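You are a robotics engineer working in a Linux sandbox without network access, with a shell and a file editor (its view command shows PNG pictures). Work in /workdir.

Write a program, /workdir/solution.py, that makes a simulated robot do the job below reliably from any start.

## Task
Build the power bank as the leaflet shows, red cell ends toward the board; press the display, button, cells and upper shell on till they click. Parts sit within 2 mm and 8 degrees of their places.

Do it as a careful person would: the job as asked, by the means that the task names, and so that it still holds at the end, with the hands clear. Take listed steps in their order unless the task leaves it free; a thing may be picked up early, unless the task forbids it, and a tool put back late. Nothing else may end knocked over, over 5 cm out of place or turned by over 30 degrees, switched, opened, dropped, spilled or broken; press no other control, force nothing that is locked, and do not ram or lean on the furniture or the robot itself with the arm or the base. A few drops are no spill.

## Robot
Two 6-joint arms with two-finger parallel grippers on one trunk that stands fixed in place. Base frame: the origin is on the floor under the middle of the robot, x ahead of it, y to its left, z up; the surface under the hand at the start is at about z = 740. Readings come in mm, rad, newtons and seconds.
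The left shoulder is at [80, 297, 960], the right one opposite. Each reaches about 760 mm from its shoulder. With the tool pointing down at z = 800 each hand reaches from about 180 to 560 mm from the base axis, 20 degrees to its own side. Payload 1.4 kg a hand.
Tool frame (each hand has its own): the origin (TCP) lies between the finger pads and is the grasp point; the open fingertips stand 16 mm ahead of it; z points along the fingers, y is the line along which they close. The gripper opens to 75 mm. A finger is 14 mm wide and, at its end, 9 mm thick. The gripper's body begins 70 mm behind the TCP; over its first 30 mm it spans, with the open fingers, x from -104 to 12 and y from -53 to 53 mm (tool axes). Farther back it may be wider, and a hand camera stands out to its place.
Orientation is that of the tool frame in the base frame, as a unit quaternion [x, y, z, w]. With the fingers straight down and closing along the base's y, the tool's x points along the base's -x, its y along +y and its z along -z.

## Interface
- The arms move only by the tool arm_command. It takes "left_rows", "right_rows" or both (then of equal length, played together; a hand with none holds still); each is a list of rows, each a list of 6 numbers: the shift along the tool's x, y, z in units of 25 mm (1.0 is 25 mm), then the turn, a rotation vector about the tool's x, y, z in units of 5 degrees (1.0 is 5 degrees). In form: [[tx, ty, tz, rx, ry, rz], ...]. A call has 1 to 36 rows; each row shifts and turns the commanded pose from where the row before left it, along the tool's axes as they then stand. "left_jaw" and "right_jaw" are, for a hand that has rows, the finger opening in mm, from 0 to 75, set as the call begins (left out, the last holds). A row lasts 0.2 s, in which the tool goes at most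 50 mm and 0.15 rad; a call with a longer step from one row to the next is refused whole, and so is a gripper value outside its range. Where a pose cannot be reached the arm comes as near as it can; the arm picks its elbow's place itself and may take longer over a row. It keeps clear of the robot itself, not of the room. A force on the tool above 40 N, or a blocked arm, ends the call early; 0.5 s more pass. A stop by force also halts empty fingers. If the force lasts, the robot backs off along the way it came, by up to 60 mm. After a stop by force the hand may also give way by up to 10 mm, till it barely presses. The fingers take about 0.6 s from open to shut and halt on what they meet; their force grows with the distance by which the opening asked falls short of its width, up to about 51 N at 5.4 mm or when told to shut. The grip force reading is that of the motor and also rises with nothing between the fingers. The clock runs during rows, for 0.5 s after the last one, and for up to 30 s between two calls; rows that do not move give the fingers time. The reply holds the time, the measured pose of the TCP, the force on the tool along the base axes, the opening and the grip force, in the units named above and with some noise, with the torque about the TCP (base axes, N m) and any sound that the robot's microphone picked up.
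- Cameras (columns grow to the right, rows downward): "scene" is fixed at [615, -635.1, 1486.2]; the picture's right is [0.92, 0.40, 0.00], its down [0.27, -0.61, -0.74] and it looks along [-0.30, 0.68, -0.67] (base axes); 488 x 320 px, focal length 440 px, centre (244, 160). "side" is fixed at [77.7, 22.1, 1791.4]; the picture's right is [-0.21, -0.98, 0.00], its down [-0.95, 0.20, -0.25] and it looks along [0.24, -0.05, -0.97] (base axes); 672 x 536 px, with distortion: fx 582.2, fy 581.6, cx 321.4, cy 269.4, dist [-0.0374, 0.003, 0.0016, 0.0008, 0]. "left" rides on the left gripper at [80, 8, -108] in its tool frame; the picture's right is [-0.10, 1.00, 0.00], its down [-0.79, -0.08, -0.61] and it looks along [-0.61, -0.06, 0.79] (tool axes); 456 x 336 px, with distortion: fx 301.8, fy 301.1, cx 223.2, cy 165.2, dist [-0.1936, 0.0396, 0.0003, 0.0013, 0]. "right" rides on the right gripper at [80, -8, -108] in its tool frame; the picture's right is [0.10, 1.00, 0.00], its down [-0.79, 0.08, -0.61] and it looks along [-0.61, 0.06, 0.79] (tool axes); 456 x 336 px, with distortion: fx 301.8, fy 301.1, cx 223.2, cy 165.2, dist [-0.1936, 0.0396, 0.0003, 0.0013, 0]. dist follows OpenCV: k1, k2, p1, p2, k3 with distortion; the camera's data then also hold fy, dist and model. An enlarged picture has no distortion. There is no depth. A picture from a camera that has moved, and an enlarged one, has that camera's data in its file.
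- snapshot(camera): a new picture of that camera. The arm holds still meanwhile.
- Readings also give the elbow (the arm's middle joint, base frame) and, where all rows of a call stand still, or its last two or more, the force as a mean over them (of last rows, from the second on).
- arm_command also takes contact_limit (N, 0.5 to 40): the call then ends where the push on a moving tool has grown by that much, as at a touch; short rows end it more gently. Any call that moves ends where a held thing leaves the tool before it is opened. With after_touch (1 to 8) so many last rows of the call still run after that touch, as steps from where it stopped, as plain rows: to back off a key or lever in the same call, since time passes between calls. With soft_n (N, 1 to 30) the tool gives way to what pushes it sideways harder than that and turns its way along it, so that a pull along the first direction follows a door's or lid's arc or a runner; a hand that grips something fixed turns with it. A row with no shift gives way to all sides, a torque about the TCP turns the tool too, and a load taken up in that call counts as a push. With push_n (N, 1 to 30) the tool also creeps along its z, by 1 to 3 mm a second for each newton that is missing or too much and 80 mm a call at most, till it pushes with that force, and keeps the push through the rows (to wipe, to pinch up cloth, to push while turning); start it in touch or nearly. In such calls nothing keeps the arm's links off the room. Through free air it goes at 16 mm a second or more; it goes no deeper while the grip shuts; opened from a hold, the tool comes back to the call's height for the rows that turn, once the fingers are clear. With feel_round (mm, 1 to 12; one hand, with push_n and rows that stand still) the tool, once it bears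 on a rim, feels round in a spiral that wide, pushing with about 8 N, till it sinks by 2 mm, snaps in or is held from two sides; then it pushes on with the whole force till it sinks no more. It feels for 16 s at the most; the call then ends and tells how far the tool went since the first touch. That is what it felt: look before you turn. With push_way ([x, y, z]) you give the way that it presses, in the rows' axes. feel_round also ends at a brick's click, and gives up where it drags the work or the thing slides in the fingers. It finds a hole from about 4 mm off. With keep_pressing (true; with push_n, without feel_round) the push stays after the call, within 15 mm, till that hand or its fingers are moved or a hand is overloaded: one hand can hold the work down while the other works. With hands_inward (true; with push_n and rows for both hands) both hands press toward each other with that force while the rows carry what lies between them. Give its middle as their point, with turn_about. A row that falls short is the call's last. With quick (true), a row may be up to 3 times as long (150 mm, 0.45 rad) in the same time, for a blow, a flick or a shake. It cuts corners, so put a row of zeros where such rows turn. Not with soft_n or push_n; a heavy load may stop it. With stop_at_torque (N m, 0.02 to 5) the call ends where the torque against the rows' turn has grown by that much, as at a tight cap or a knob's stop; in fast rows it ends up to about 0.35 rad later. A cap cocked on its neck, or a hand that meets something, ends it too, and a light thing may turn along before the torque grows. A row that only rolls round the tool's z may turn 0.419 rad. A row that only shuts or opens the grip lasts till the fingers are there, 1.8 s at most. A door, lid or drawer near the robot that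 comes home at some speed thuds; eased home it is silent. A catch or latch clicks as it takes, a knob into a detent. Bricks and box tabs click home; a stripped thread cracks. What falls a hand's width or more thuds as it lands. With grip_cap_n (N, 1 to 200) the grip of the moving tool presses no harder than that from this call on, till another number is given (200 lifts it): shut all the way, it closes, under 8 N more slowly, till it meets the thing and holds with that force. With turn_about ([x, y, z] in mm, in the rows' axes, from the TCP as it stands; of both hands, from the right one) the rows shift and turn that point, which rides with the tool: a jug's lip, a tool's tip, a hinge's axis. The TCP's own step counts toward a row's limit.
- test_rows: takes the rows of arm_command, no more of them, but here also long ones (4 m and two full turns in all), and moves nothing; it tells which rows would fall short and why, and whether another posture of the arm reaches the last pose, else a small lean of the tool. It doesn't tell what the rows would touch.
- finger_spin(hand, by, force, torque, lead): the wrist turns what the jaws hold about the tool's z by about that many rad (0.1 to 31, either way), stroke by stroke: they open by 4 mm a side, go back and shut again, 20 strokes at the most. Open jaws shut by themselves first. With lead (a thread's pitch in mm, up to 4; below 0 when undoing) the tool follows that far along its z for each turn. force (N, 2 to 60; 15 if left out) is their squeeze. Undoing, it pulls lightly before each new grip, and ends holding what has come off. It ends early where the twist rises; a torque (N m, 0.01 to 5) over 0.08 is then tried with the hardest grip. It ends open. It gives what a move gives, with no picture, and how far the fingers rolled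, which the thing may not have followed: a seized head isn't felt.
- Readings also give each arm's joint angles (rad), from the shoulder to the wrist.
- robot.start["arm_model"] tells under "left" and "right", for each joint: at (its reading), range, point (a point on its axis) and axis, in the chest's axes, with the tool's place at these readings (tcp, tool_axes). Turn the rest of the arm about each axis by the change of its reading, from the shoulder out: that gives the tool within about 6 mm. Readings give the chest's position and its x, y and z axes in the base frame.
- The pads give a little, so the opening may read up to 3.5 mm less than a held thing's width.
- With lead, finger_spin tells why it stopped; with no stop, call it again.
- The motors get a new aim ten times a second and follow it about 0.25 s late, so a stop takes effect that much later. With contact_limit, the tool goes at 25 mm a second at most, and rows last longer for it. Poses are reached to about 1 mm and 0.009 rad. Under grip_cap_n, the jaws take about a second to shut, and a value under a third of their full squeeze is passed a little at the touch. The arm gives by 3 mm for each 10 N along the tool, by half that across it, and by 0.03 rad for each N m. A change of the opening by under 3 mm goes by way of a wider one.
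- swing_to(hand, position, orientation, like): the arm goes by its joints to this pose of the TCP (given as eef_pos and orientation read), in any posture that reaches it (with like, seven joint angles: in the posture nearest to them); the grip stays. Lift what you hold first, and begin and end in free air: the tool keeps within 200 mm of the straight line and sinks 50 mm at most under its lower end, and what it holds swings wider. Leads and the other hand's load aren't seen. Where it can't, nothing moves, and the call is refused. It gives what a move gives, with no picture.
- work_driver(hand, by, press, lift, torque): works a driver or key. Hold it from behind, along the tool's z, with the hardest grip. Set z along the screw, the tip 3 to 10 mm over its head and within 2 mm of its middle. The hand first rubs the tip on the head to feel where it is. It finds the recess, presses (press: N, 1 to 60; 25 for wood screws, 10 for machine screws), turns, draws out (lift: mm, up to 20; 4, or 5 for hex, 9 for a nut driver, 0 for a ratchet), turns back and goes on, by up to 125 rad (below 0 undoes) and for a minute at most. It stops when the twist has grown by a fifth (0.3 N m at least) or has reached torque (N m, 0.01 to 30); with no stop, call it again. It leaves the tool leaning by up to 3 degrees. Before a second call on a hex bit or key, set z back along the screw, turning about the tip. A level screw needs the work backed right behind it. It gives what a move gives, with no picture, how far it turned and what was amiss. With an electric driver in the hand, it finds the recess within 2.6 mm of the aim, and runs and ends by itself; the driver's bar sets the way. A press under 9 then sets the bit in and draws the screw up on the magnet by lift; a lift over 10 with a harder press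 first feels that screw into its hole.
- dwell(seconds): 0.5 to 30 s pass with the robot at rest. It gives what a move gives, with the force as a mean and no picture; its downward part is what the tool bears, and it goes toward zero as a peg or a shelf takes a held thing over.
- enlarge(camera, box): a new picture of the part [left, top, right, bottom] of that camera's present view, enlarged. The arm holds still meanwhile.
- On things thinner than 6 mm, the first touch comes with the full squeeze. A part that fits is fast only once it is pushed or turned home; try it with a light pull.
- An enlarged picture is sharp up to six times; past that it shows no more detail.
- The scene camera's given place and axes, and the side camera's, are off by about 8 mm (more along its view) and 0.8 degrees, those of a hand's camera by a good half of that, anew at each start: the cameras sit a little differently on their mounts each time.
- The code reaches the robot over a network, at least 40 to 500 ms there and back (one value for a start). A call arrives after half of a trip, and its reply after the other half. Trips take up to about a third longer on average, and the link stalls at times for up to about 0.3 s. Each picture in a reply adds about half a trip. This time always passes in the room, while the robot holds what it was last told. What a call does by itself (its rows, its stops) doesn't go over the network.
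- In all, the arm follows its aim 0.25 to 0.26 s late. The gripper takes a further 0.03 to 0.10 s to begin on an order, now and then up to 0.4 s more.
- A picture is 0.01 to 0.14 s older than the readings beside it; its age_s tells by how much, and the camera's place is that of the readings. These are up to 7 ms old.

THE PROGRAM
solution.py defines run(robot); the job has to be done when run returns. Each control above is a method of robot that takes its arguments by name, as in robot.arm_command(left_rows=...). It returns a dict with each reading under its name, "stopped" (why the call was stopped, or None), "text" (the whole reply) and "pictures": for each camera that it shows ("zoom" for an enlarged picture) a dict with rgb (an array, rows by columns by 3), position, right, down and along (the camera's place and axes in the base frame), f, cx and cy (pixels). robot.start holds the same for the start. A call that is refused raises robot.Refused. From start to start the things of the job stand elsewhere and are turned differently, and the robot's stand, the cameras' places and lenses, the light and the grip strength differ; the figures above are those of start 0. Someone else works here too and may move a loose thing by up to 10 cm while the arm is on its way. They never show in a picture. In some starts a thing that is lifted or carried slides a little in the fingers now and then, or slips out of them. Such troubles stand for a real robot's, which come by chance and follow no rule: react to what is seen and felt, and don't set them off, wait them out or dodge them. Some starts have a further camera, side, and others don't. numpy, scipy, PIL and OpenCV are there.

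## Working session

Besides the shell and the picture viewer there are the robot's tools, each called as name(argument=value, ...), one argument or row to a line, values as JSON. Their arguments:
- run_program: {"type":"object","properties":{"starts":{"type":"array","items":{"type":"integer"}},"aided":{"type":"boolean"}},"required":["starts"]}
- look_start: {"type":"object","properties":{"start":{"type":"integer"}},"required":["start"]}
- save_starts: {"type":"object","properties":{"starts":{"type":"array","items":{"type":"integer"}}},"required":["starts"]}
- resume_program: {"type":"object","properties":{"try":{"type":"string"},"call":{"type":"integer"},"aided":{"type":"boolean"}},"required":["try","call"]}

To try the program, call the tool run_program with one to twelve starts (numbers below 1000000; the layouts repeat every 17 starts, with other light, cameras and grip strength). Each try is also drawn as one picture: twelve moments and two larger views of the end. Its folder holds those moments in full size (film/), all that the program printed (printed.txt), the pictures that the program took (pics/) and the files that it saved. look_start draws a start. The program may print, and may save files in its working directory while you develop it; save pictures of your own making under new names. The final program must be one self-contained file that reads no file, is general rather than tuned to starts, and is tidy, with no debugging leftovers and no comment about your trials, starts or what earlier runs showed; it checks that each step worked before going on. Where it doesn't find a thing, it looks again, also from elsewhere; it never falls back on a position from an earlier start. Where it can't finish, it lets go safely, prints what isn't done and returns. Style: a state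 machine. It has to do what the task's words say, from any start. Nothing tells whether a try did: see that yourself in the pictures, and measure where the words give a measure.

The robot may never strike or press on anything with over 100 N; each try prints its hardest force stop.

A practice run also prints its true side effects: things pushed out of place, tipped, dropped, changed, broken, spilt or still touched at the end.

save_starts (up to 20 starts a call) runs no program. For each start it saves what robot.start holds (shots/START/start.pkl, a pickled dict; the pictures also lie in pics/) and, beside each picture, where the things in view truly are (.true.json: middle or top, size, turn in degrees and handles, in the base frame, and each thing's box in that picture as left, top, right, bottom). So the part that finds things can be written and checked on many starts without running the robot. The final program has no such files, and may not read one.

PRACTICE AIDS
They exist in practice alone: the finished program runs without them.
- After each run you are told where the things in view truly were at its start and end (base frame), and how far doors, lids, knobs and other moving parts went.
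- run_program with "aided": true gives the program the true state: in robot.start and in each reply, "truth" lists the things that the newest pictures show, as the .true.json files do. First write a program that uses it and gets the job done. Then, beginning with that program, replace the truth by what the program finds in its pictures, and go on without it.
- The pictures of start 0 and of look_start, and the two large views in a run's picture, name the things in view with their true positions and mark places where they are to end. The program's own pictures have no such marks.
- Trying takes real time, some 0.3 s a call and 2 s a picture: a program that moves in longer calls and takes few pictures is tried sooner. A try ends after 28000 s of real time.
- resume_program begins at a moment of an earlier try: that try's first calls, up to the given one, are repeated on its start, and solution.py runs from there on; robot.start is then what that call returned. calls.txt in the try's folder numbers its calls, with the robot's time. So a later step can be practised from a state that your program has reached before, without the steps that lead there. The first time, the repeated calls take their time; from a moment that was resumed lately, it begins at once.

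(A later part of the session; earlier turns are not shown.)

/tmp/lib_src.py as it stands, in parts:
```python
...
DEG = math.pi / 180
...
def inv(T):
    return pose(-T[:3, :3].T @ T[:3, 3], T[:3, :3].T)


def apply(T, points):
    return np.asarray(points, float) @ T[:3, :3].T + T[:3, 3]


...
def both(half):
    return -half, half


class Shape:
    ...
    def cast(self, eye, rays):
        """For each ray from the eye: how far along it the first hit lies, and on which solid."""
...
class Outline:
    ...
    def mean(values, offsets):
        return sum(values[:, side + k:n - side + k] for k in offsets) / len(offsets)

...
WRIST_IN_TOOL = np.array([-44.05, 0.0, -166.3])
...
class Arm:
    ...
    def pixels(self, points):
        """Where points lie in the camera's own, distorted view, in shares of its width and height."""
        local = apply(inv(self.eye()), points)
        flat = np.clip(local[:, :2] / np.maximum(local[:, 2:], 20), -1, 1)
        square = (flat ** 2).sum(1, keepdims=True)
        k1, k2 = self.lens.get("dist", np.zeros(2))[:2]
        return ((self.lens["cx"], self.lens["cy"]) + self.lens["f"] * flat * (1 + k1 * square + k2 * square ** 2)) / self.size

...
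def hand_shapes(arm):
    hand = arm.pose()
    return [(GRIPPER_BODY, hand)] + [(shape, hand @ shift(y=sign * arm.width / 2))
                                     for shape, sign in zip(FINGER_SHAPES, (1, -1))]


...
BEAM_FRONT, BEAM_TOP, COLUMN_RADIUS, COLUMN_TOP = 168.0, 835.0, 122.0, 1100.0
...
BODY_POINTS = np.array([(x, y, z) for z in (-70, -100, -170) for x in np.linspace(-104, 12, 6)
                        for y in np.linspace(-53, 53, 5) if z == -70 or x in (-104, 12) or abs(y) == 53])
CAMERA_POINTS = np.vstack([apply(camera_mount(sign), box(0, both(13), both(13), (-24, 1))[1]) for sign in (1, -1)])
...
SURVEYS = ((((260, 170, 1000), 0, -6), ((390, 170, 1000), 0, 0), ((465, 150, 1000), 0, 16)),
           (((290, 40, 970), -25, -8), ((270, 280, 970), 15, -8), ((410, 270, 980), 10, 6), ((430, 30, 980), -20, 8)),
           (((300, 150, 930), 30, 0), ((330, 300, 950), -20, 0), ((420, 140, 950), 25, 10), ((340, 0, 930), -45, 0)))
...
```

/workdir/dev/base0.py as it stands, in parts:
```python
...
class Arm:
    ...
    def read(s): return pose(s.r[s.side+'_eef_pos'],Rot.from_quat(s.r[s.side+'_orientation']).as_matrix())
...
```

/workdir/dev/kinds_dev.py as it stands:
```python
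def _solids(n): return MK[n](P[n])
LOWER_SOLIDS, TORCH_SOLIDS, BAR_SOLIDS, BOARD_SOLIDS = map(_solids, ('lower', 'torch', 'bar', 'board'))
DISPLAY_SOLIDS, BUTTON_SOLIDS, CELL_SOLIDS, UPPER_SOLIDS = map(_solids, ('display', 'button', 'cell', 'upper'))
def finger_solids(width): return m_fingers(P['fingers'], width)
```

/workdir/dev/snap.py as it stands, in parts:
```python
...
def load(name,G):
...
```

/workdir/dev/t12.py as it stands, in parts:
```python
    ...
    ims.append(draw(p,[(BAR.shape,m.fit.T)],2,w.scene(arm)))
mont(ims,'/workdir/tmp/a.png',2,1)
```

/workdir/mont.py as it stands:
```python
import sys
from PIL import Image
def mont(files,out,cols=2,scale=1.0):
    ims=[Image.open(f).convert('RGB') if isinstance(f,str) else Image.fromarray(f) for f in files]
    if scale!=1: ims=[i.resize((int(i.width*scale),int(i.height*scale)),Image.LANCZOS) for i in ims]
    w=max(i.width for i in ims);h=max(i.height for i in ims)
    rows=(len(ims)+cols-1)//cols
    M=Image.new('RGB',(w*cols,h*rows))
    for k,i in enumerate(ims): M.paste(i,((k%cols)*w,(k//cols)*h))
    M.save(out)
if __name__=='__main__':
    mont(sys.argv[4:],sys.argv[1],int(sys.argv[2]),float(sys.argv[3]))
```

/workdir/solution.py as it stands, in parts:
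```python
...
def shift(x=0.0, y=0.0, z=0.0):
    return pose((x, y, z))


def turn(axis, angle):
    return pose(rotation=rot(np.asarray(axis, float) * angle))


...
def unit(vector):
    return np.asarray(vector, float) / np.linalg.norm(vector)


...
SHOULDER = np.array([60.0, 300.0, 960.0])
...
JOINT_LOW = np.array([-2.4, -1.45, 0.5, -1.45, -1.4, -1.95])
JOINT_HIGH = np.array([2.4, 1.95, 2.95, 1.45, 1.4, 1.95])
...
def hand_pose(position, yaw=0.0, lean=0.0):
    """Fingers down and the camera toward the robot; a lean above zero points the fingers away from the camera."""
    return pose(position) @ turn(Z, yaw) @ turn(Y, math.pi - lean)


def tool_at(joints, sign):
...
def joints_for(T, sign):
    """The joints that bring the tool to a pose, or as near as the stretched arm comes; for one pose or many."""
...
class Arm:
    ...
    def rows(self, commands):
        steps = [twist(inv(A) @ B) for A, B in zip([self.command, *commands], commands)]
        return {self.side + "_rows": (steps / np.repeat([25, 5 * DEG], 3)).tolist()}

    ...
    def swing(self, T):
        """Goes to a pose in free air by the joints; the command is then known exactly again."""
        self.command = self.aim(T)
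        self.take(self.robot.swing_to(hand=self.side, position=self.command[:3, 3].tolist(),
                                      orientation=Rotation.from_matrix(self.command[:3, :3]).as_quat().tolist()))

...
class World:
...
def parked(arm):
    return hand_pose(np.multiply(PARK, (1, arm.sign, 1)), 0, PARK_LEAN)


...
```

```bash
cd /workdir && for s in 64 59; do echo == $s; grep -h "out of reach" runs/021_start$s/notes.txt | head -4 | cut -c1-230; done; python3 dev/t9.py 021_start64 542 551; python3 dev/s.py 021_start64 480 620 | cut -c1-160 | grep -v "^$" | sed 's/<None \[.head pan[^>]*>//g' | head; cat dev/t9.py
```

```text
== 64
545 REPLY None ["right hand out of reach, approached as far as the arm can: row 20 (row 20: the arm would meet the robot's body; short by 3.0 mm and 0.0 rad)", 'head pan, tilt: [-0.421, 1.107]']
546 REPLY None ["right hand out of reach, approached as far as the arm can: row 1 (row 1: the arm would meet the robot's body; short by 6.0 mm and 0.0 rad)", 'head pan, tilt: [-0.421, 1.107]']
548 REPLY None ["right hand out of reach, approached as far as the arm can: row 1 (row 1: the arm would meet the robot's body; short by 5.0 mm and 0.0 rad)", 'head pan, tilt: [-0.421, 1.107]']
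== 59
457 REPLY None ["left hand out of reach, approached as far as the arm can: row 1 (row 1: the arm would meet the robot's body; short by 6.0 mm and 0.017 rad)", 'head pan, tilt: [0.384, 1.201]']
542 10 [ -9.8  -3.3 -27.9] None 1197.0 [ 571 1014 1082  775 -171 -806] [500.7 -20.6 786. ] [-8.4, -5.9, -2.2] 64.2
545 21 [126.8 268.5 -62.9] None 1204.2 [ 773   40 2546  323 -206 -738] [ 224.7 -132.3  803.5] [3.8, 2.1, -1.1] 64.2
546 5 [-18.3  -0.5 -57.2] None 1205.2 [ 773   40 2548  323 -206 -738] [ 224.1 -132.9  803.1] [3.6, 1.6, -1.2] 64.2
548 5 [-18.2  -0.4 -57.2] None 1206.3 [ 773   37 2546  325 -206 -740] [ 224.8 -132.4  804.1] [2.5, 1.6, -3.0] 64.2
550 5 [-18.3  -0.6 -57.1] None 1208.3 [ 773 -138 2428  620 -206 -742] [ 222.4 -134.8  861.4] [0.7, -0.7, -3.0] 64.2
== 021_start64  found no way there; nothing moved | Not done, as the cell was not found. Still to be fitted: cell, upper shell.
   <None ['head pan, tilt: [-0.421
495 cell L1 2:    a1 <None ['head 
526 cell R100~ 7:    <None ['head 
564 cell L1 2:    a1 <None ['head 
exec(open('dev/t8.py').read().split('for d in sorted')[0])
start,R=pickle.load(open('runs/%s/replies.pkl'%sys.argv[1],'rb'))
for c in range(int(sys.argv[2]),int(sys.argv[3])+1):
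    n,k,r=R[c-1]
    if n=='arm_command':
        side='left' if 'left_rows' in k else 'right'
        rows=np.array(k[side+'_rows']);q,T=fk(r,side);print(c,len(rows),(rows[:,:3].sum(0)*25).round(1),k.get(side+'_jaw'),r['time_s'],(q*1000).round().astype(int),T[:3,3].round(1),r[side+'_force'],r[side+'_width'])
```

```bash
cd /workdir && ls dev runs/014* | head -90 | tr '\n' ' '; cat dev/build.py; head -c 1500 runs/014*/printed.txt
```

```text
dev: P.json a3.pkl a3.py a4.pkl a4.py aided.py b1.py b2.py b3.py base0.py build.py cmds.py data.py e1.py e2.py e3.py e4.py e5.py e6.py e7.py ed.py f1.pkl f1.py gather.py hooks.py k2.py k3.py kin.py kinds_dev.py lib.py map.py n.sh ov.py p1.py p2.py p3.py pal1.py pal2.py pal3.py params.py rect.py replay.py s.py snap.py survey_only.py t1.py t10.py t11.py t12.py t2.py t3.py t4.py t5.py t6.py t7.py t8.py t9.py tones.pkl  runs/014_start14: calls.txt film film.png log.pkl pics printed.txt solution.py """build.py [extra files]: src + dev models + extras -> solution.py"""
import glob,sys,json,os
def source(extras=()):
    out=''
    for f in sorted(glob.glob('/workdir/src/*.py')):
        if f.endswith('23_kinds.py') and not os.path.exists('/workdir/src/22_models.py'):
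            out+=open('/workdir/dev/params.py').read()+'\nfor _k,_v in %r.items(): P[_k].update({a:b for a,b in _v.items() if a in P[_k]})\n'%json.load(open('/workdir/dev/P.json'))+open('/workdir/dev/kinds_dev.py').read()
        out+=open(f).read()
    for f in extras: out+='\n'+open(f).read()
    return out
if __name__=='__main__':
    s=source(sys.argv[1:]).rstrip('\n')+'\n';compile(s,'solution.py','exec');open('/workdir/solution.py','w').write(s)
```

```bash
cd /workdir && cat > dev/e8.py <<'E'
def run(robot):
    import pickle
    world=World(robot);rng=np.random.default_rng(1);out=[]
    for arm in world.arms: arm.swing(parked(arm))
    for arm in world.arms:
        arm.swing(hand_pose((380,200*arm.sign,900),0,0.1))
        n=0
        while n<450:
            T=hand_pose((rng.uniform(330,460),rng.uniform(-120,420)*arm.sign,rng.choice([rng.uniform(750,830),rng.uniform(750,1020)])),rng.uniform(-2,2),rng.uniform(-0.66,0.9))@turn(X,rng.uniform(-.3,.3)*(rng.random()<.3))
            d=unit((SHOULDER*(1,arm.sign,1)-T[:3,3])*(1,1,0)) if rng.random()<.5 else -X
            path=[shift(*(d*8*k))@T for k in range(30)]
            q=joints_for(np.array(path),arm.sign);ok=((q>JOINT_LOW)&(q<JOINT_HIGH)).all(1)
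            if not ok[:8].all(): continue
            path=path[:np.argmin(np.r_[ok,False])]
            a,b=joints_for(arm.command,arm.sign),q[0]
            lead=[tool_at(a+(b-a)*k/6,arm.sign) for k in range(1,6)]
            text=robot.test_rows(**arm.rows(lead+path))['text'];n+=1
            out.append((arm.sign,path,text))
        arm.swing(parked(arm))
    pickle.dump(out,open('log.pkl','wb'))
E
cp solution.py dev/solution_021.py; python3 dev/build.py dev/e8.py
```

```text
(no output)
```

run_program(
  starts=[14],
)

```text
start 14: the program ran to its end; ended at 163 s after 906 calls; force stops 0; side effects: none; picture: runs/022_start14/film.png
truly, at the start (base frame, mm): white lower shell middle [277.0, 0.0, 747.0], turned -75.0 degrees; black contact bar middle [465.0, -266.0, 748.0], turned 173.0 degrees; yellow torch module middle [327.0, -134.0, 748.0], turned -68.0 degrees; green charger board middle [457.0, -31.0, 747.0], turned -139.0 degrees; blue charge display middle [324.0, -251.0, 747.0], turned 149.0 degrees; red button cap middle [470.0, 275.0, 748.0], turned -52.0 degrees; purple cell middle [510.0, 177.0, 752.0], turned 91.0 degrees; purple cell middle [462.0, -115.0, 752.0], turned 168.0 degrees; purple cell middle [534.0, 236.0, 752.0], turned -2.0 degrees; purple cell middle [414.0, 328.0, 749.0], turned 106.0 degrees; grey upper shell middle [306.0, 238.0, 748.0], turned 67.0 degrees; red banana plug middle [430.0, -378.0, 745.0], turned -90.0 degrees; red test lead middle [320.0, -410.0, 743.0]; leaflet middle [691.0, 32.0, 873.0], turned -90.0 degrees
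truly, at the end (base frame, mm): white lower shell middle [277.0, 0.0, 747.0], turned -75.0 degrees; black contact bar middle [465.0, -266.0, 748.0], turned 173.0 degrees; yellow torch module middle [327.0, -134.0, 748.0], turned -68.0 degrees; green charger board middle [457.0, -31.0, 747.0], turned -139.0 degrees; blue charge display middle [324.0, -251.0, 747.0], turned 149.0 degrees; red button cap middle [470.0, 275.0, 748.0], turned -52.0 degrees; purple cell middle [510.0, 177.0, 752.0], turned 91.0 degrees; purple cell middle [462.0, -115.0, 752.0], turned 168.0 degrees; purple cell middle [534.0, 236.0, 752.0], turned -2.0 degrees; purple cell middle [414.0, 328.0, 749.0], turned 106.0 degrees; grey upper shell middle [306.0, 238.0, 748.0], turned 67.0 degrees; red test lead middle [320.0, -410.0, 743.0]; red banana plug middle [430.0, -378.0, 745.0], turned -90.0 degrees
```

```bash
cd /workdir && cat > dev/t13.py <<'E'
exec(open('/workdir/dev/lib.py').read())
import pickle,re,collections
out=pickle.load(open('/workdir/runs/022_start14/log.pkl','rb'))
why=collections.Counter();hits=[];free=[]
for sign,path,text in out:
    m=re.search(r'row (\d+): ([^;]*);',text)
    if 'every row is in' in text: why['ok']+=1;free+=[(sign,T) for T in path];continue
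    if not m: why[text[:80]]+=1;continue
    first=min(int(x) for x in re.findall(r'rows? (\d+)',text.split('\n')[0]))
    k=first-6;why[m.group(2),k>0]+=1
    if k>0:
        free+=[(sign,T) for T in path[:k]]
        if 'body' in m.group(2): hits.append((sign,path[k]))
if __name__=='__main__':
    print(why);print([t[:300] for _,_,t in out if 'every' not in t][:2])
    def foul(T):
        P=apply(T,np.vstack([CAMERA_POINTS,BODY_POINTS]))
        col=np.hypot(P[:,0]-60,np.abs(P[:,1])-300);r=np.maximum(BEAM_FRONT-P[:,0],COLUMN_RADIUS-col)
        r[:len(CAMERA_POINTS)]-=58*(P[:len(CAMERA_POINTS),2]>BEAM_TOP)
        return np.minimum(r,COLUMN_TOP-P[:,2]).max()
    h=np.array([foul(T) for s,T in hits]);f=np.array([foul(T) for s,T in free])
    print(len(h),np.percentile(h,[0,2,5,10,25,50,75,95]).round(),'free',len(f),(f>0).mean())
    for i in np.argsort(h)[:14]: s,T=hits[i];print(s,h[i].round(),T[:3,3].round(),joints_for(T,s).round(2))
E
python3 dev/t13.py
```

```text
Counter({("the arm would meet the robot's body", True): 624, 'ok': 276})
["left hand would fall short: row 18, 19, 20, 21, 22, 23 (row 18: the arm would meet the robot's body; short by 8.0 mm and 0.0 rad; no clear posture reaches the last pose from here; it does with the tool turned by [-0.401, 0.122, -0.314] rad about the base axes)", "left hand would fall short: row 35 (row 35: the arm would meet the robot's body; short by 8.0 mm and 0.0 rad; no clear posture reaches the last pose from here; it does with the tool turned by [-0.192, 0.192, -0.017] rad about the base axes)"]
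624 [-43. -25.  -9.  -2.   5.  15.  30.  65.] free 20237 0.13055294757128033
1 -43.0 [281.  48. 763.] [-0.78  0.47  2.19  0.21 -0.03 -0.66]
1 -42.0 [306. -87. 793.] [-1.08  0.73  1.61  0.52 -0.41 -0.93]
-1 -38.0 [289. -21. 788.] [0.85 0.38 2.25 0.09 0.11 0.82]
1 -38.0 [260. 214. 752.] [-0.48  0.43  2.37  0.4  -0.21 -0.43]
1 -36.0 [183. 359. 816.] [ 0.31  0.54  2.19  1.03 -0.08  0.1 ]
-1 -33.0 [ 266. -107.  762.] [0.72 0.42 2.28 0.31 0.07 0.46]
-1 -33.0 [ 292. -306.  768.] [-0.08  0.17  2.62  0.06 -0.1  -0.08]
-1 -29.0 [ 271. -123.  781.] [ 0.55  0.2   2.53  0.05 -0.1   0.61]
-1 -29.0 [ 308. -341.  805.] [-0.02 -0.07  2.75 -0.09  0.23  0.05]
-1 -28.0 [ 184. -317.  801.] [-0.19  0.49  2.3   0.9  -0.03  0.05]
1 -27.0 [282. 308. 761.] [ 0.04  0.21  2.61  0.09 -0.   -0.01]
1 -25.0 [276. 263. 761.] [-0.16  0.21  2.61  0.14 -0.14 -0.64]
-1 -25.0 [262. -96. 768.] [0.78 0.37 2.32 0.23 0.07 0.29]
-1 -24.0 [ 176. -319.  791.] [-0.22  0.61  2.26  0.91 -0.03  0.04]
```

```bash
cd /workdir && cat > dev/t14.py <<'E'
__name__='x';exec(open('/workdir/dev/t13.py').read())
H=np.array([T for s,T in hits]);F=np.array([T for s,T in free])
import matplotlib
E
cat > dev/t14.py <<'E'
__name__='x';exec(open('/workdir/dev/t13.py').read())
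H=np.array([T for s,T in hits]);F=np.array([T for s,T in free])
def pts(Ts,P): return P@Ts[:,:3,:3].transpose(0,2,1)+Ts[:,None,:3,3]
ims=[]
sets={'cam':np.array([[80+8,0,-118.]]),'wrist':WRIST_IN_TOOL[None],'tcp':np.zeros((1,3)),'body':BODY_POINTS}
for name,P in sets.items():
  for view in (0,1):
    im=np.full((400,400,3),255,'u1')
    for Ts,c in ((F,(150,200,150)),(H,(255,0,0))):
        p=pts(Ts,P)
        if name=='body': p=p[np.arange(len(p)),p[...,0].argmin(1)]
        p=p.reshape(-1,3)
        if view==0: uv=np.c_[p[:,0],1130-p[:,2]]
        else: uv=np.c_[p[:,0],np.abs(p[:,1])*0.8]
        for u,v in uv.astype(int): cv2.circle(im,(int(u),int(v)),1,c,-1)
    for x in range(100,400,50): im[::4,x]=0
    if view==0:
        for z in range(750,1130,50): im[1130-z,::4]=0
    cv2.putText(im,name+(' xz' if view==0 else ' xy'),(4,14),0,.5,(0,0,0));ims.append(im)
mont(ims,'/workdir/tmp/a.png',4,1)
E
rm -f tmp/*; python3 dev/t14.py
```

```text
(no output)
```

View /workdir/tmp/a.png

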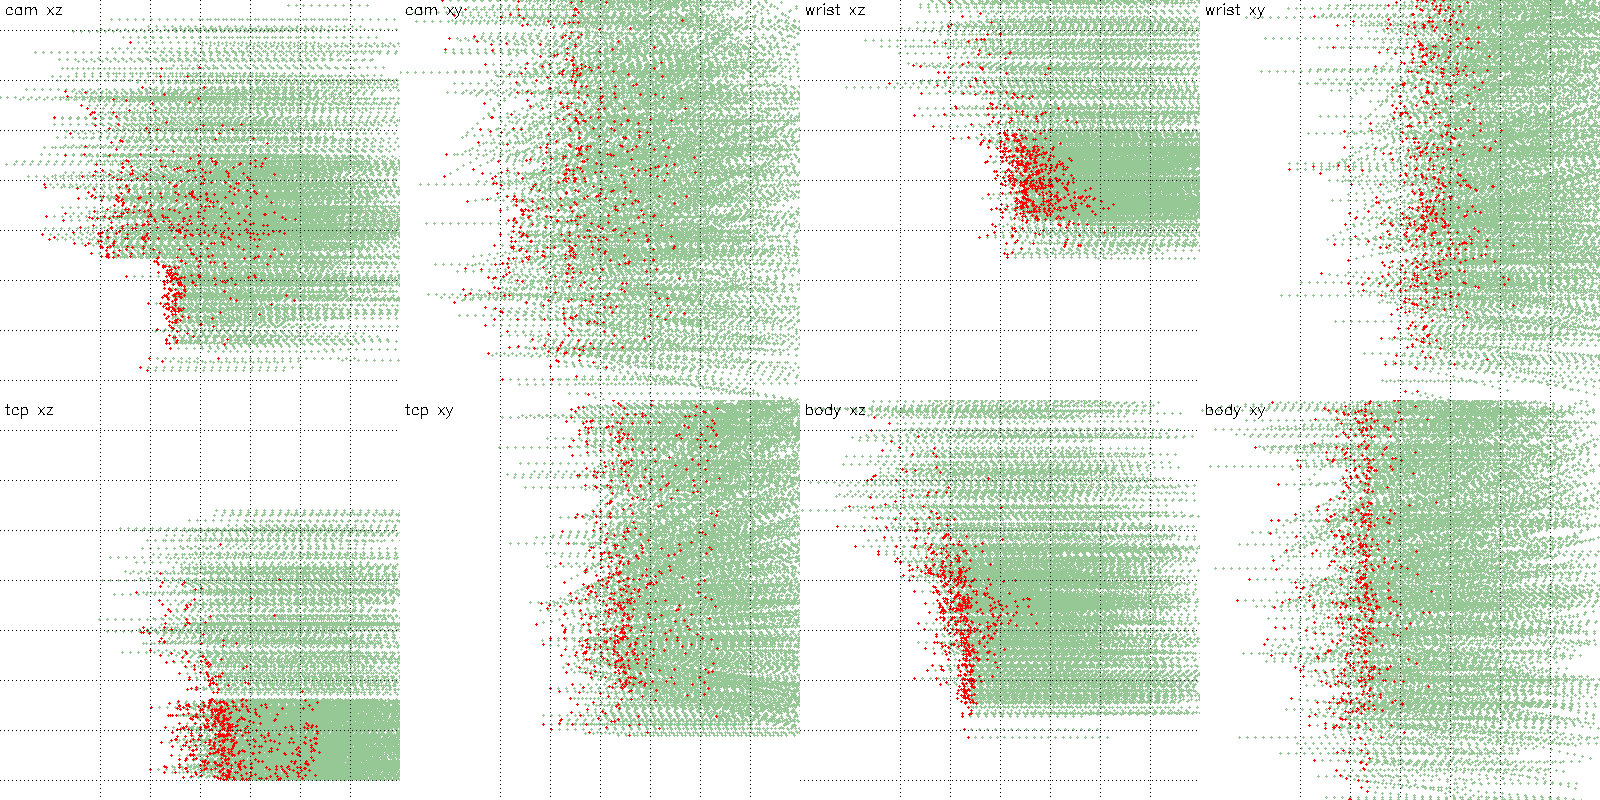

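```bash
cd /workdir && cat > dev/t14.py <<'E'
__name__='x';exec(open('/workdir/dev/t13.py').read())
from scipy.optimize import minimize
H=np.array([T for s,T in hits]);F=np.array([T for s,T in free]);F=F[F[:,0,3]<340][::2]
FP=np.array([(x,y,16) for x in both(7) for y in both(46)])
ALL=np.vstack([CAMERA_POINTS,BODY_POINTS,FP])
def pts(Ts): return ALL@Ts[:,:3,:3].transpose(0,2,1)+Ts[:,None,:3,3]
PH,PF=pts(H),pts(F)
def foul(p,v):
    bf,bt,cr,tr,ct=v
    col=np.hypot(p[...,0]-60,np.abs(p[...,1])-300)
    return np.maximum.reduce([np.minimum(bf-p[...,0],bt-p[...,2]),np.minimum(cr-col,ct-p[...,2]),np.minimum(tr-p[...,0],ct-p[...,2])]).max(1)
def loss(v): return 12*np.clip(-foul(PH,v),0,None).mean()+20*np.clip(foul(PF,v),0,None).mean()
r=minimize(loss,[168,865,100,100,1050],method='Nelder-Mead',options=dict(maxfev=500,initial_simplex=np.array([168,865,100,100,1050])+np.vstack([np.zeros(5),np.diag([10,15,20,30,50])])))
for v in (r.x,[172,872,110,100,1100],[172,872,122,100,1100]):
    h,f=foul(PH,v),foul(PF,v);print(np.round(v),np.percentile(h,[0,1,2,5,10,25,50,75,95]).round(),(f>0).mean(),(f>15).mean())
h=foul(PH,r.x)
for i in np.argsort(h)[:8]: s,T=hits[i];print(s,h[i].round(),T[:3,3].round(),joints_for(T,s).round(2))
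for q,s in (([.531,.08,2.754,-.162,.635,.906],-1),([.773,.04,2.546,.323,-.206,-.738],-1)): print(foul(pts(tool_at(np.array(q),s)[None]),r.x))
E
python3 dev/t14.py
```

```text
[ 172.  864.   61.  -11. 1015.] [-19. -13. -10.  -6.  -1.   3.  10.  16.  29.] 0.08133114460528279 0.012535442471272945
[ 172  872  110  100 1100] [-14.  -7.  -3.   1.   3.   8.  16.  33.  73.] 0.21713177137740636 0.12266825846888524
[ 172  872  122  100 1100] [-13.  -7.  -2.   2.   5.  11.  19.  40.  84.] 0.2575734964930607 0.15654379943292046
-1 -19.0 [ 241. -352.  812.] [-0.39 -0.08  2.61  0.6   0.14  1.51]
-1 -17.0 [242. -65. 811.] [ 1.02  0.38  2.07  0.67 -0.02 -0.88]
-1 -16.0 [ 248. -175.  847.] [ 0.95  0.2   2.28  0.83  0.28 -1.02]
-1 -15.0 [ 186. -324.  911.] [-0.42 -0.53  2.47  1.28 -0.43 -1.79]
-1 -14.0 [212.  79. 817.] [1.21 0.65 1.61 0.93 0.31 1.82]
-1 -13.0 [236. -18. 804.] [ 1.04  0.43  2.02  0.56 -0.13 -0.78]
1 -13.0 [165. 228. 903.] [-0.81 -0.55  2.51  1.23 -0.41 -1.71]
-1 -12.0 [ 232. -142.  800.] [ 0.8   0.41  2.14  0.84 -0.15 -1.14]
[7.15]
[-1.79]
```

```bash
cd /workdir && cat dev/map.py | head -20; cat > dev/t15.py <<'E'
exec(open('/workdir/dev/lib.py').read())
import pickle
start=pickle.load(open('/workdir/shots/0/start.pkl','rb'))
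class R: pass
R.start=start;W=World(R)
xs,ys=np.arange(100,800,10),np.arange(-560,561,10)
P=np.stack(np.meshgrid(xs,ys,[748],indexing='ij'),-1).reshape(-1,3).astype(float)
def cover(arm,T):
    arm.joints=joints_for(T,arm.sign);arm.width=75
    eye=arm.eye();px=arm.pixels(P);loc=apply(inv(eye),P)
    ok=(np.abs(px-.5)<(.43,.41)).all(1)&(loc[:,2]>50)
    d=P-eye[:3,3];dist=np.linalg.norm(d,axis=1);ok&=(dist<560)&(-d[:,2]/dist>0.55)
    hid=np.zeros(len(P),bool)
    for s,S in hand_shapes(arm): hid|=np.isfinite(s.cast(apply(inv(S),eye[:3,3]),d@S[:3,:3])[0])
    hid=cv2.dilate(np.uint8(hid.reshape(len(xs),-1)),np.ones((5,5))).ravel()>0
    return ok&~hid
def both_cover(v):
    p,y,l=v
    return sum(cover(a,hand_pose(np.multiply(p,(1,a.sign,1)),y*a.sign*DEG,l*DEG)).astype(int) for a in W.arms)
exec(open('/workdir/dev/map.py').read().split("if __name__")[0].split('\nims')[0]) if False else None
import json,glob
TR=[]
for n in range(17):
    seen={}
    for f in glob.glob('/workdir/shots/%d/pics/*.true.json'%n):
        j=json.load(open(f));j=j if isinstance(j,list) else j.get('things',j)
        for t in j:
            if any(k in t['name'] for k in('shell','cell','torch m','contact b','charger b','display','button cap')): seen[tuple(t['middle'])]=1
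    TR+=list(seen)
TR=np.array(TR)
def show(c,name):
    im=np.array([(200,0,0),(230,200,0),(100,200,100),(0,140,0)],'u1')[np.clip(c,0,3)].reshape(len(xs),len(ys),3)
    im=cv2.resize(im,None,fx=5,fy=5,interpolation=cv2.INTER_NEAREST)
    for x,y,_ in TR: cv2.circle(im,(int((y+565)/2),int((x-95)/2)),2,(0,0,255),-1)
    im=np.ascontiguousarray(im[::-1,::-1]);cv2.putText(im,name,(4,14),0,.5,(255,255,255));return im
if __name__=='__main__':
    print(TR.min(0),TR.max(0))
    mont([show(sum(both_cover(v) for v in r),str(k)) for k,r in enumerate(SURVEYS)],'/workdir/tmp/a.png',3,1)
E
rm -f tmp/*; python3 dev/t15.py
```

```text
exec(open('dev/lib.py').read())
def truths(n):
    out={}
    for f in glob.glob('shots/%d/pics/*.true.json'%n):
        d=json.load(open(f))
        for t in (d['things'] if isinstance(d,dict) else d):
            if 'centre' in t: out[(t['name'],tuple(t['centre']))]=t
    return list(out.values())
if __name__=='__main__':
  acc=[];FF={};marks=[]
  xs,ys=np.meshgrid(np.arange(-800,800,1.5),np.arange(500,-650,-1.5))
  for n in range(17):
    tr=truths(n);ld=([t['centre'][:2] for t in tr if 'lead' in t['name']]+[[113,-269]])[0];F=pose([*ld,740],rot(Z*(-45 if ld[0]<150 else 0)*DEG))@shift(-320,410,0)@shift(450,0,0)@turn(Z,-90*DEG)
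    st=pickle.load(open('shots/%d/start.pkl'%n,'rb'));d=st['pictures']['side']
    Pw=apply(inv(campose(d))@F,np.c_[xs.ravel(),ys.ravel(),0*xs.ravel()]);x,y=Pw[:,0]/Pw[:,2],Pw[:,1]/Pw[:,2];k=1-.0374*(x*x+y*y)
    im=cv2.remap(np.asarray(d['rgb']),(d['cx']+d['f']*x*k).reshape(xs.shape).astype('f4'),(d['cy']+d['f']*y*k).reshape(xs.shape).astype('f4'),1).astype('f4')
    im[im.sum(2)==0]=np.nan;acc.append(im)
    FF.update({id(t):inv(F) for t in tr})
    marks+=[(t['name'],apply(inv(F),t['centre']),t) for t in tr]+[('base',apply(inv(F),[0,0,0]),apply(inv(F),[80,0,0]))]
    print(n,'base',apply(inv(F),[0,0,0])[:2].round(),[round(t['foot_top_z'][0]) for t in tr if 'shell' in t['name']],[t.get('tilt') for t in tr if 'shell' in t['name']])Traceback (most recent call last):
  File "/workdir/dev/t15.py", line 28, in <module>
    if any(k in t['name'] for k in('shell','cell','torch m','contact b','charger b','display','button cap')): seen[tuple(t['middle'])]=1
                                                                                                                         ~^^^^^^^^^^
KeyError: 'middle'
```

```bash
cd /workdir && sed -i "s/if any(k in t\['name'\] for k in/if 'centre' in t and any(k in t['name'] for k in/; s/t\['middle'\]/t['centre']/" dev/t15.py && python3 dev/t15.py
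```

```text
[ 202. -393.  742.] [704. 432. 752.]
```

View /workdir/tmp/a.png

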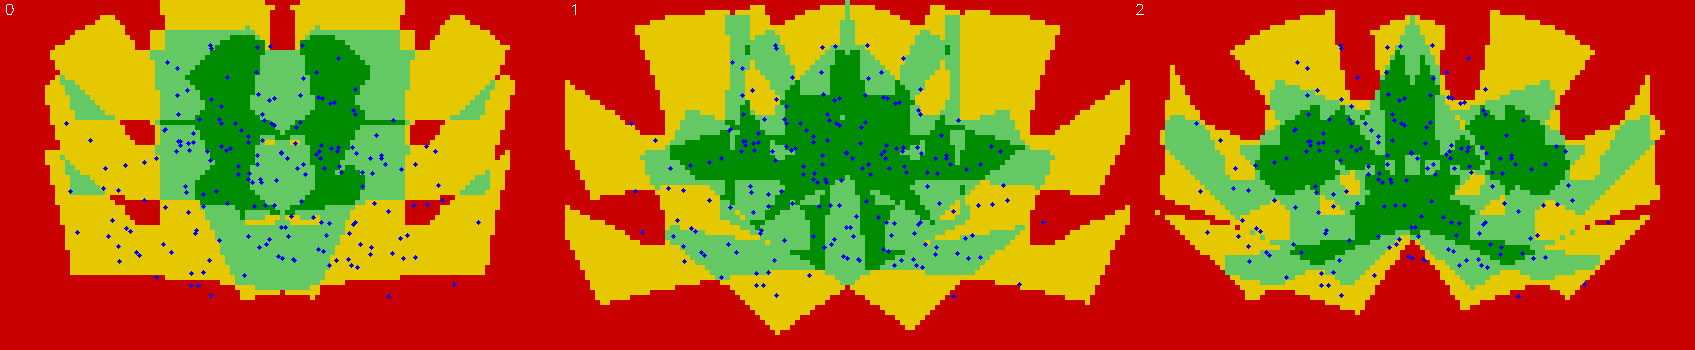

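```bash
cd /workdir && cat > dev/t16.py <<'E'
__name__='x';exec(open('/workdir/dev/t15.py').read())
zone=(P[:,0]>=160)&(P[:,0]<=730)&(np.abs(P[:,1])<=470)&(np.hypot(P[:,0],P[:,1])<780)
rng=np.random.default_rng(0);C=[]
arm=W.arms[0]
while len(C)<1500:
    v=((10*rng.integers(20,48),10*rng.integers(0,30),10*rng.integers(94,104)),5*rng.integers(-9,10),2*rng.integers(-17,10))
    v=(tuple(map(int,v[0])),int(v[1]),int(v[2]))
    T=hand_pose(v[0],v[1]*DEG,v[2]*DEG);q=joints_for(T,1)
    if np.minimum(q-JOINT_LOW,JOINT_HIGH-q).min()<0.1: continue
    B=apply(T,np.vstack([CAMERA_POINTS,BODY_POINTS]))
    if B[:,0].min()<110: continue
    safe=B[:,1].max()<300 and v[0][2]>=980 and B[:,0].max()<545
    C.append((v,both_cover(v)[zone],safe))
def gain(c): return (1-0.3**c).sum()
def best(n,base,pool,fixed=()):
    sel=list(fixed)
    for it in range(3*n):
        if len(sel)==n: sel.pop(len(fixed))
        b=base+sum(s[1] for s in sel)
        sel.append(max(pool,key=lambda s:gain(b+s[1])))
    return sel
old=[(v,both_cover(v)[zone],True) for v in SURVEYS[0]]
r0=best(4,0,[c for c in C if c[2]],old[1:])
r1=best(4,0,[c for c in C if c[0][0][2]<=1000])
r2=best(4,0.5*sum(s[1] for s in r1),[c for c in C if c[0][0][2]<=970])
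for r in (r0,r1,r2): print([s[0] for s in r],(sum(s[1] for s in r)==0).mean())
mont([show(sum(both_cover(s[0]) for s in r),str(k)) for k,r in enumerate((r0,r1,r2))],'/workdir/tmp/a.png',3,1)
E
rm -f tmp/*; time python3 dev/t16.py
```

```text
[((390, 170, 1000), 0, 0), ((465, 150, 1000), 0, 16), ((220, 110, 980), 40, 8), ((250, 240, 1000), 0, 6)] 0.09712773998488285
[((310, 130, 980), 45, 10), ((240, 290, 980), -25, 6), ((470, 160, 990), 15, 18), ((220, 100, 970), 45, 8)] 0.024376417233560092
[((380, 190, 970), 45, 14), ((260, 20, 970), -40, 14), ((390, 190, 960), 25, 12), ((200, 230, 940), 0, -8)] 0.03212396069538927
real	0m29.562s
user	0m31.351s
sys	0m0.699s
```

View /workdir/tmp/a.png

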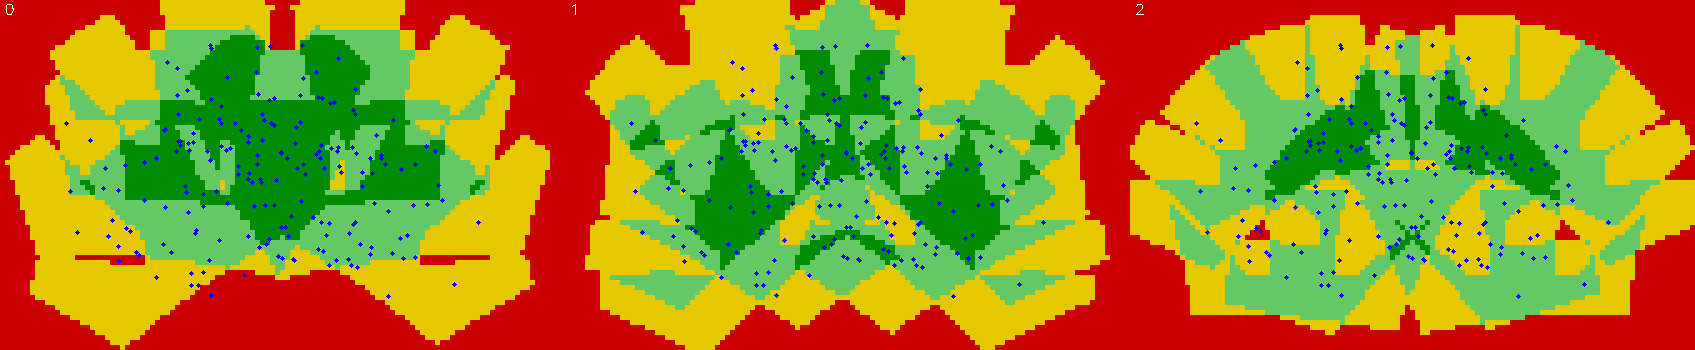

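```bash
cd /workdir && cat dev/t4.py dev/replay.py dev/ed.py; cat src/10_geom.py | head -30; cat src/20_shapes.py | sed -n 1,96p
```

```text
# offline test of recognise on logged pictures
exec(open('dev/data.py').read())
from collections import defaultdict
R=defaultdict(list);bad=[];rng=np.random.default_rng(0)
E=[e for e in entries(sys.argv[1]) if e.get('what')!='wide' and (len(sys.argv)<4 or e['kind'][:3] in sys.argv[3:])]
N=int(sys.argv[2])
if len(E)>N:E=[E[i] for i in rng.permutation(len(E))[:N]]
def rough(pic,T):
    sight=unit(apply(inv(T),pic.eye[:3,3]));g=np.array([(x,y,15.*(sight[2]>0)) for x in np.linspace(-3.2,3.2,17) for y in np.linspace(-3.2,3.2,17) if math.hypot(x,y)<3.3])
    u,v=np.clip(np.rint(pic.project(apply(T,g))),0,pic.size-1).astype(int).T;t=pic.tone[v,u,0];A=np.c_[g[:,:2],np.ones(len(g))]
    return sight[2],(t-A@np.linalg.lstsq(A,t,rcond=None)[0]).std(),t.std()
for e in E:
    pic=pic_of(e);shape,T,others=scene_of(e);kind=KN[e['kind']];t0=time.time()
    P0=T if e['ok'] else e['things'][e['me']][1]
    point=np.r_[apply(P0,shape.middle)[:2]+rng.normal(0,.2*shape.reach,2),740]
    m=recognise(pic,kind,shape,point,others);dt=time.time()-t0
    def err(A):
        pts=shape.corners if kind.spin is None else np.array([s*np.eye(3)[kind.spin]*10+shape.middle for s in(-1,1)])
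        return min(np.linalg.norm(pic.project(apply(A@S,pts))-pic.project(apply(T,pts)),axis=1).max() for S in kind.turns)/pic.scale(point)
    er=err(m.fit.T) if e['ok'] else -1
    R[e['kind']].append((m.sure(),m.sure() and er>4,m.likeness,m.fit.support,dt))
    if kind is BUTTON and m.fit.T[2,2]<.7: er=20
    if kind.marks and len(sys.argv)>3: print(e['run'][9:],e['call'],e['kind'][:3],np.round([mark_evidence(pic,m.fit.T,others,*k) for k in kind.marks],1),'%.1f'%m.fit.T[2,2],'err %.1f'%er,end=' | ')
    if (not m.sure() and m.in_view>.7) or (m.sure() and er>4): bad.append((not m.sure(),len(bad),e,m,er))
for k,v in R.items(): v=np.array(v,float);print('%-12s'%k,len(v),'sure %.2f wrong %d'%(v[:,0].mean(),v[:,1].sum()),'like',np.percentile(v[:,2],[5,20,50]),'sup',np.percentile(v[:,3],[5,20,50]),'t %.2f'%v[:,4].mean())
ims=[]
for s,_,e,m,er in sorted(bad)[:20]:
    shape,_,others=scene_of(e);ims.append(draw(pic_of(e),[(shape,m.fit.T)],1,others,'%s %d %s L%.2f S%.2f e%.0f'%(e['run'][9:],e['call'],e['kind'][:3],m.likeness,m.fit.support,er)))
print(len(bad))
if ims: mont(ims,'tmp/a.png',5,.75)
"""replay(folder): runs that folder's solution.py (or given source) on its recorded replies; returns its globals."""
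import pickle,os,sys,glob,numpy as np
from PIL import Image
def picfiles(folder):
    start,R=pickle.load(open(folder+'/replies.pkl','rb'));fs=sorted((f for f in glob.glob(folder+'/pics/*.png') if not os.path.basename(f).startswith('000')),key=lambda f:int(os.path.basename(f).split('_')[0]))
    return dict(zip([n for n,x in enumerate(R,1) if x[0] in('enlarge','snapshot')],fs))
TMP='/tmp/replay%d'%os.getpid()
class Done(BaseException): pass
class Replay:
    class Refused(Exception): pass
    def __init__(s,folder,upto=None):
        s.folder=os.path.abspath(folder);s.start,s.replies=pickle.load(open(folder+'/replies.pkl','rb'));s.n=0;s.files=picfiles(s.folder);s.upto=upto or len(s.replies)
    def __getattr__(s,name):
        def call(**k):
            if s.n>=s.upto: raise Done()
            was,args,r=s.replies[s.n];s.n+=1
            if was=='refused': raise s.Refused(r)
            if was!=name: print('diverged at',s.n,was,name);raise Done()
            r=dict(r,pictures={c:dict(p,rgb=np.array(Image.open(s.files[s.n]).convert('RGB'))) for c,p in r['pictures'].items()})
            return r
        return call
def replay(folder,upto=None,source=None):
    robot=Replay(folder,upto);src=source or open(folder+'/solution.py').read();here=os.getcwd();os.makedirs(TMP,exist_ok=True);os.chdir(TMP)
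    open(TMP+'/src.py','w').write(src);G={'__name__':'builtins'};exec(compile(src,TMP+'/src.py','exec'),G)
    try: G['run'](robot)
    except Done: pass
    finally: os.chdir(here)
    return G
def sub(f,a,b,n=1):
    f='/workdir/src/'+f if '/' not in f else f
    s=open(f).read();assert s.count(a)>=1,(f,a);open(f,'w').write(s.replace(a,b) if n==0 else s.replace(a,b,n))
def cut(f,a,b,new):
    """replaces from the start of a up to the start of b"""
    f='/workdir/src/'+f if '/' not in f else f
    s=open(f).read();i=s.index(a);j=s.index(b,i+1) if b else len(s);open(f,'w').write(s[:i]+new+s[j:])
import contextlib
import itertools
import math
from collections import Counter
from dataclasses import dataclass

import cv2
import numpy as np
from scipy.linalg import block_diag
from scipy.spatial import ConvexHull
from scipy.spatial.transform import Rotation

# ---------------------------------------------------------------------------
# Poses: 4 x 4 matrices, in mm and rad
# ---------------------------------------------------------------------------

X, Y, Z = np.eye(3)
SAME = np.eye(4)
DEG = math.pi / 180


def rot(vector):
    return cv2.Rodrigues(np.asarray(vector, float))[0]


def rotvec(matrix):
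    (xx, xy, xz), (yx, yy, yz), (zx, zy, zz) = matrix[:3, :3].tolist()
    axis, cosine = (zy - yz, xz - zx, yx - xy), xx + yy + zz - 1
    if cosine < -1.8:
        return Rotation.from_matrix(matrix[:3, :3]).as_rotvec()
# ---------------------------------------------------------------------------
# Shapes: unions of convex solids, each of one colour
# ---------------------------------------------------------------------------

COLOURS = ("bench", "mat", "white", "black", "grey", "metal", "yellow", "red", "purple", "blue", "green", "finger",
           "background", "hole", "unknown")
(BENCH, MAT, WHITE, BLACK, GREY, METAL, YELLOW, RED, PURPLE, BLUE, GREEN, FINGER,
 BACKGROUND, HOLE, UNKNOWN) = range(len(COLOURS))


def box(colour, x, y, z):
    return colour, np.array(list(itertools.product(x, y, z)), float)


def rounded(colour, x, y, z, radius, top=0.0, bottom=0.0):
    """A box with rounded upright edges and a chamfer at its top and its bottom."""
    points = []
    for height, inset in {0: (z[0], bottom), 1: (z[0] + bottom, 0), 2: (z[1] - top, 0), 3: (z[1], top)}.values():
        for quarter, (cx, cy) in enumerate([(x[1] - radius, y[1] - radius), (x[0] + radius, y[1] - radius),
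                                            (x[0] + radius, y[0] + radius), (x[1] - radius, y[0] + radius)]):
            for a in np.linspace(0, math.pi / 2, 4 if radius > 2 else 2) + quarter * math.pi / 2:
                r = max(radius - inset, 0.01)
                points.append((cx + r * math.cos(a), cy + r * math.sin(a), height))
    return colour, np.array(points)


def lathe(colour, profile, centre=(0, 0), axis=2, sides=28):
    """A round body about an axis; the profile lists (place along the axis, radius)."""
    a = (np.arange(sides) + 0.5) * 2 * math.pi / sides
    rings = [np.c_[centre[0] + r * np.cos(a), centre[1] + r * np.sin(a), np.full(sides, h)] for h, r in profile]
    return colour, np.roll(np.vstack(rings), axis - 2, axis=1)


def roofed(colour, x, y, z, ridge_x, ridge_y, rise):
    """A box whose top narrows to a smaller rectangle over its last `rise` mm."""
    return colour, np.vstack([box(colour, x, y, (z[0], z[1] - rise))[1], box(colour, ridge_x, ridge_y, z[1:])[1]])


def both(half):
    return -half, half


class Shape:
    """Casts rays at a union of convex solids and lists their outlines."""

    def __init__(self, solids):
        self.solids = solids
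        self.colour = np.array([colour for colour, _ in solids])
        self.points = np.vstack([points for _, points in solids])
        planes, edges, self.spans, first = [], [], [], 0
        for number, (_, points) in enumerate(solids):
            hull = ConvexHull(points)
            _, keep, face = np.unique(hull.equations.round(4), axis=0, return_index=True, return_inverse=True)
            face = face.ravel() + sum(map(len, planes))
            for i, others in enumerate(hull.neighbors):
                for j in others[(others > i) & (face[others] != face[i])]:
                    a, b = np.intersect1d(hull.simplices[i], hull.simplices[j]) + first
                    edges.append((a, b, face[i], face[j], number))
            self.spans.append((face.min(), face.max() + 1))
            planes.append(hull.equations[keep])
            first += len(points)
        self.planes = np.vstack(planes)
        self.edges = np.array(edges)
        self.boxes = np.array([[points.min(0), points.max(0)] for _, points in solids])
        self.low, self.high = self.points.min(0), self.points.max(0)
        self.middle = (self.low + self.high) / 2
        self.reach = float(np.linalg.norm(self.high - self.middle))
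        self.corners = box(0, *zip(self.low, self.high))[1]

    def cast(self, eye, rays):
        """For each ray from the eye: how far along it the first hit lies, and on which solid."""
        def crossing(low, high, inverse):
            first, second = (low - eye)[:, None] * inverse, (high - eye)[:, None] * inverse
            return np.minimum(first, second).max(0) <= np.maximum(first, second).min(0)

        depth, solid = np.full(len(rays), np.inf), np.full(len(rays), -1)
        rays = np.ascontiguousarray(rays.T)
        inverse = 1 / np.where(np.abs(rays) < 1e-12, 1e-12, rays)
        some = np.flatnonzero(crossing(self.low, self.high, inverse))
        inverse = np.ascontiguousarray(inverse[:, some])
        room = -(self.planes[:, :3] @ eye + self.planes[:, 3])
        for number, ((a, b), bounds) in enumerate(zip(self.spans, self.boxes) if len(some) else ()):
            near = some[crossing(*bounds, inverse)]
            slope = self.planes[a:b, :3] @ rays[:, near]
            t = room[a:b, None] / np.where(slope == 0, 1e-12, slope)
            enter = np.where(slope < 0, t, 0).max(0)
            hit = (enter <= np.where(slope >= 0, t, np.inf).min(0)) & (enter < depth[near]) & (enter > 0)
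            depth[near[hit]], solid[near[hit]] = enter[hit], number
        return depth, solid

    def outline(self, eye):
        """The edges at which a solid turns away from the eye."""
        facing = self.planes[:, :3] @ eye + self.planes[:, 3] > 0
        return self.edges[facing[self.edges[:, 2]] != facing[self.edges[:, 3]]]
```

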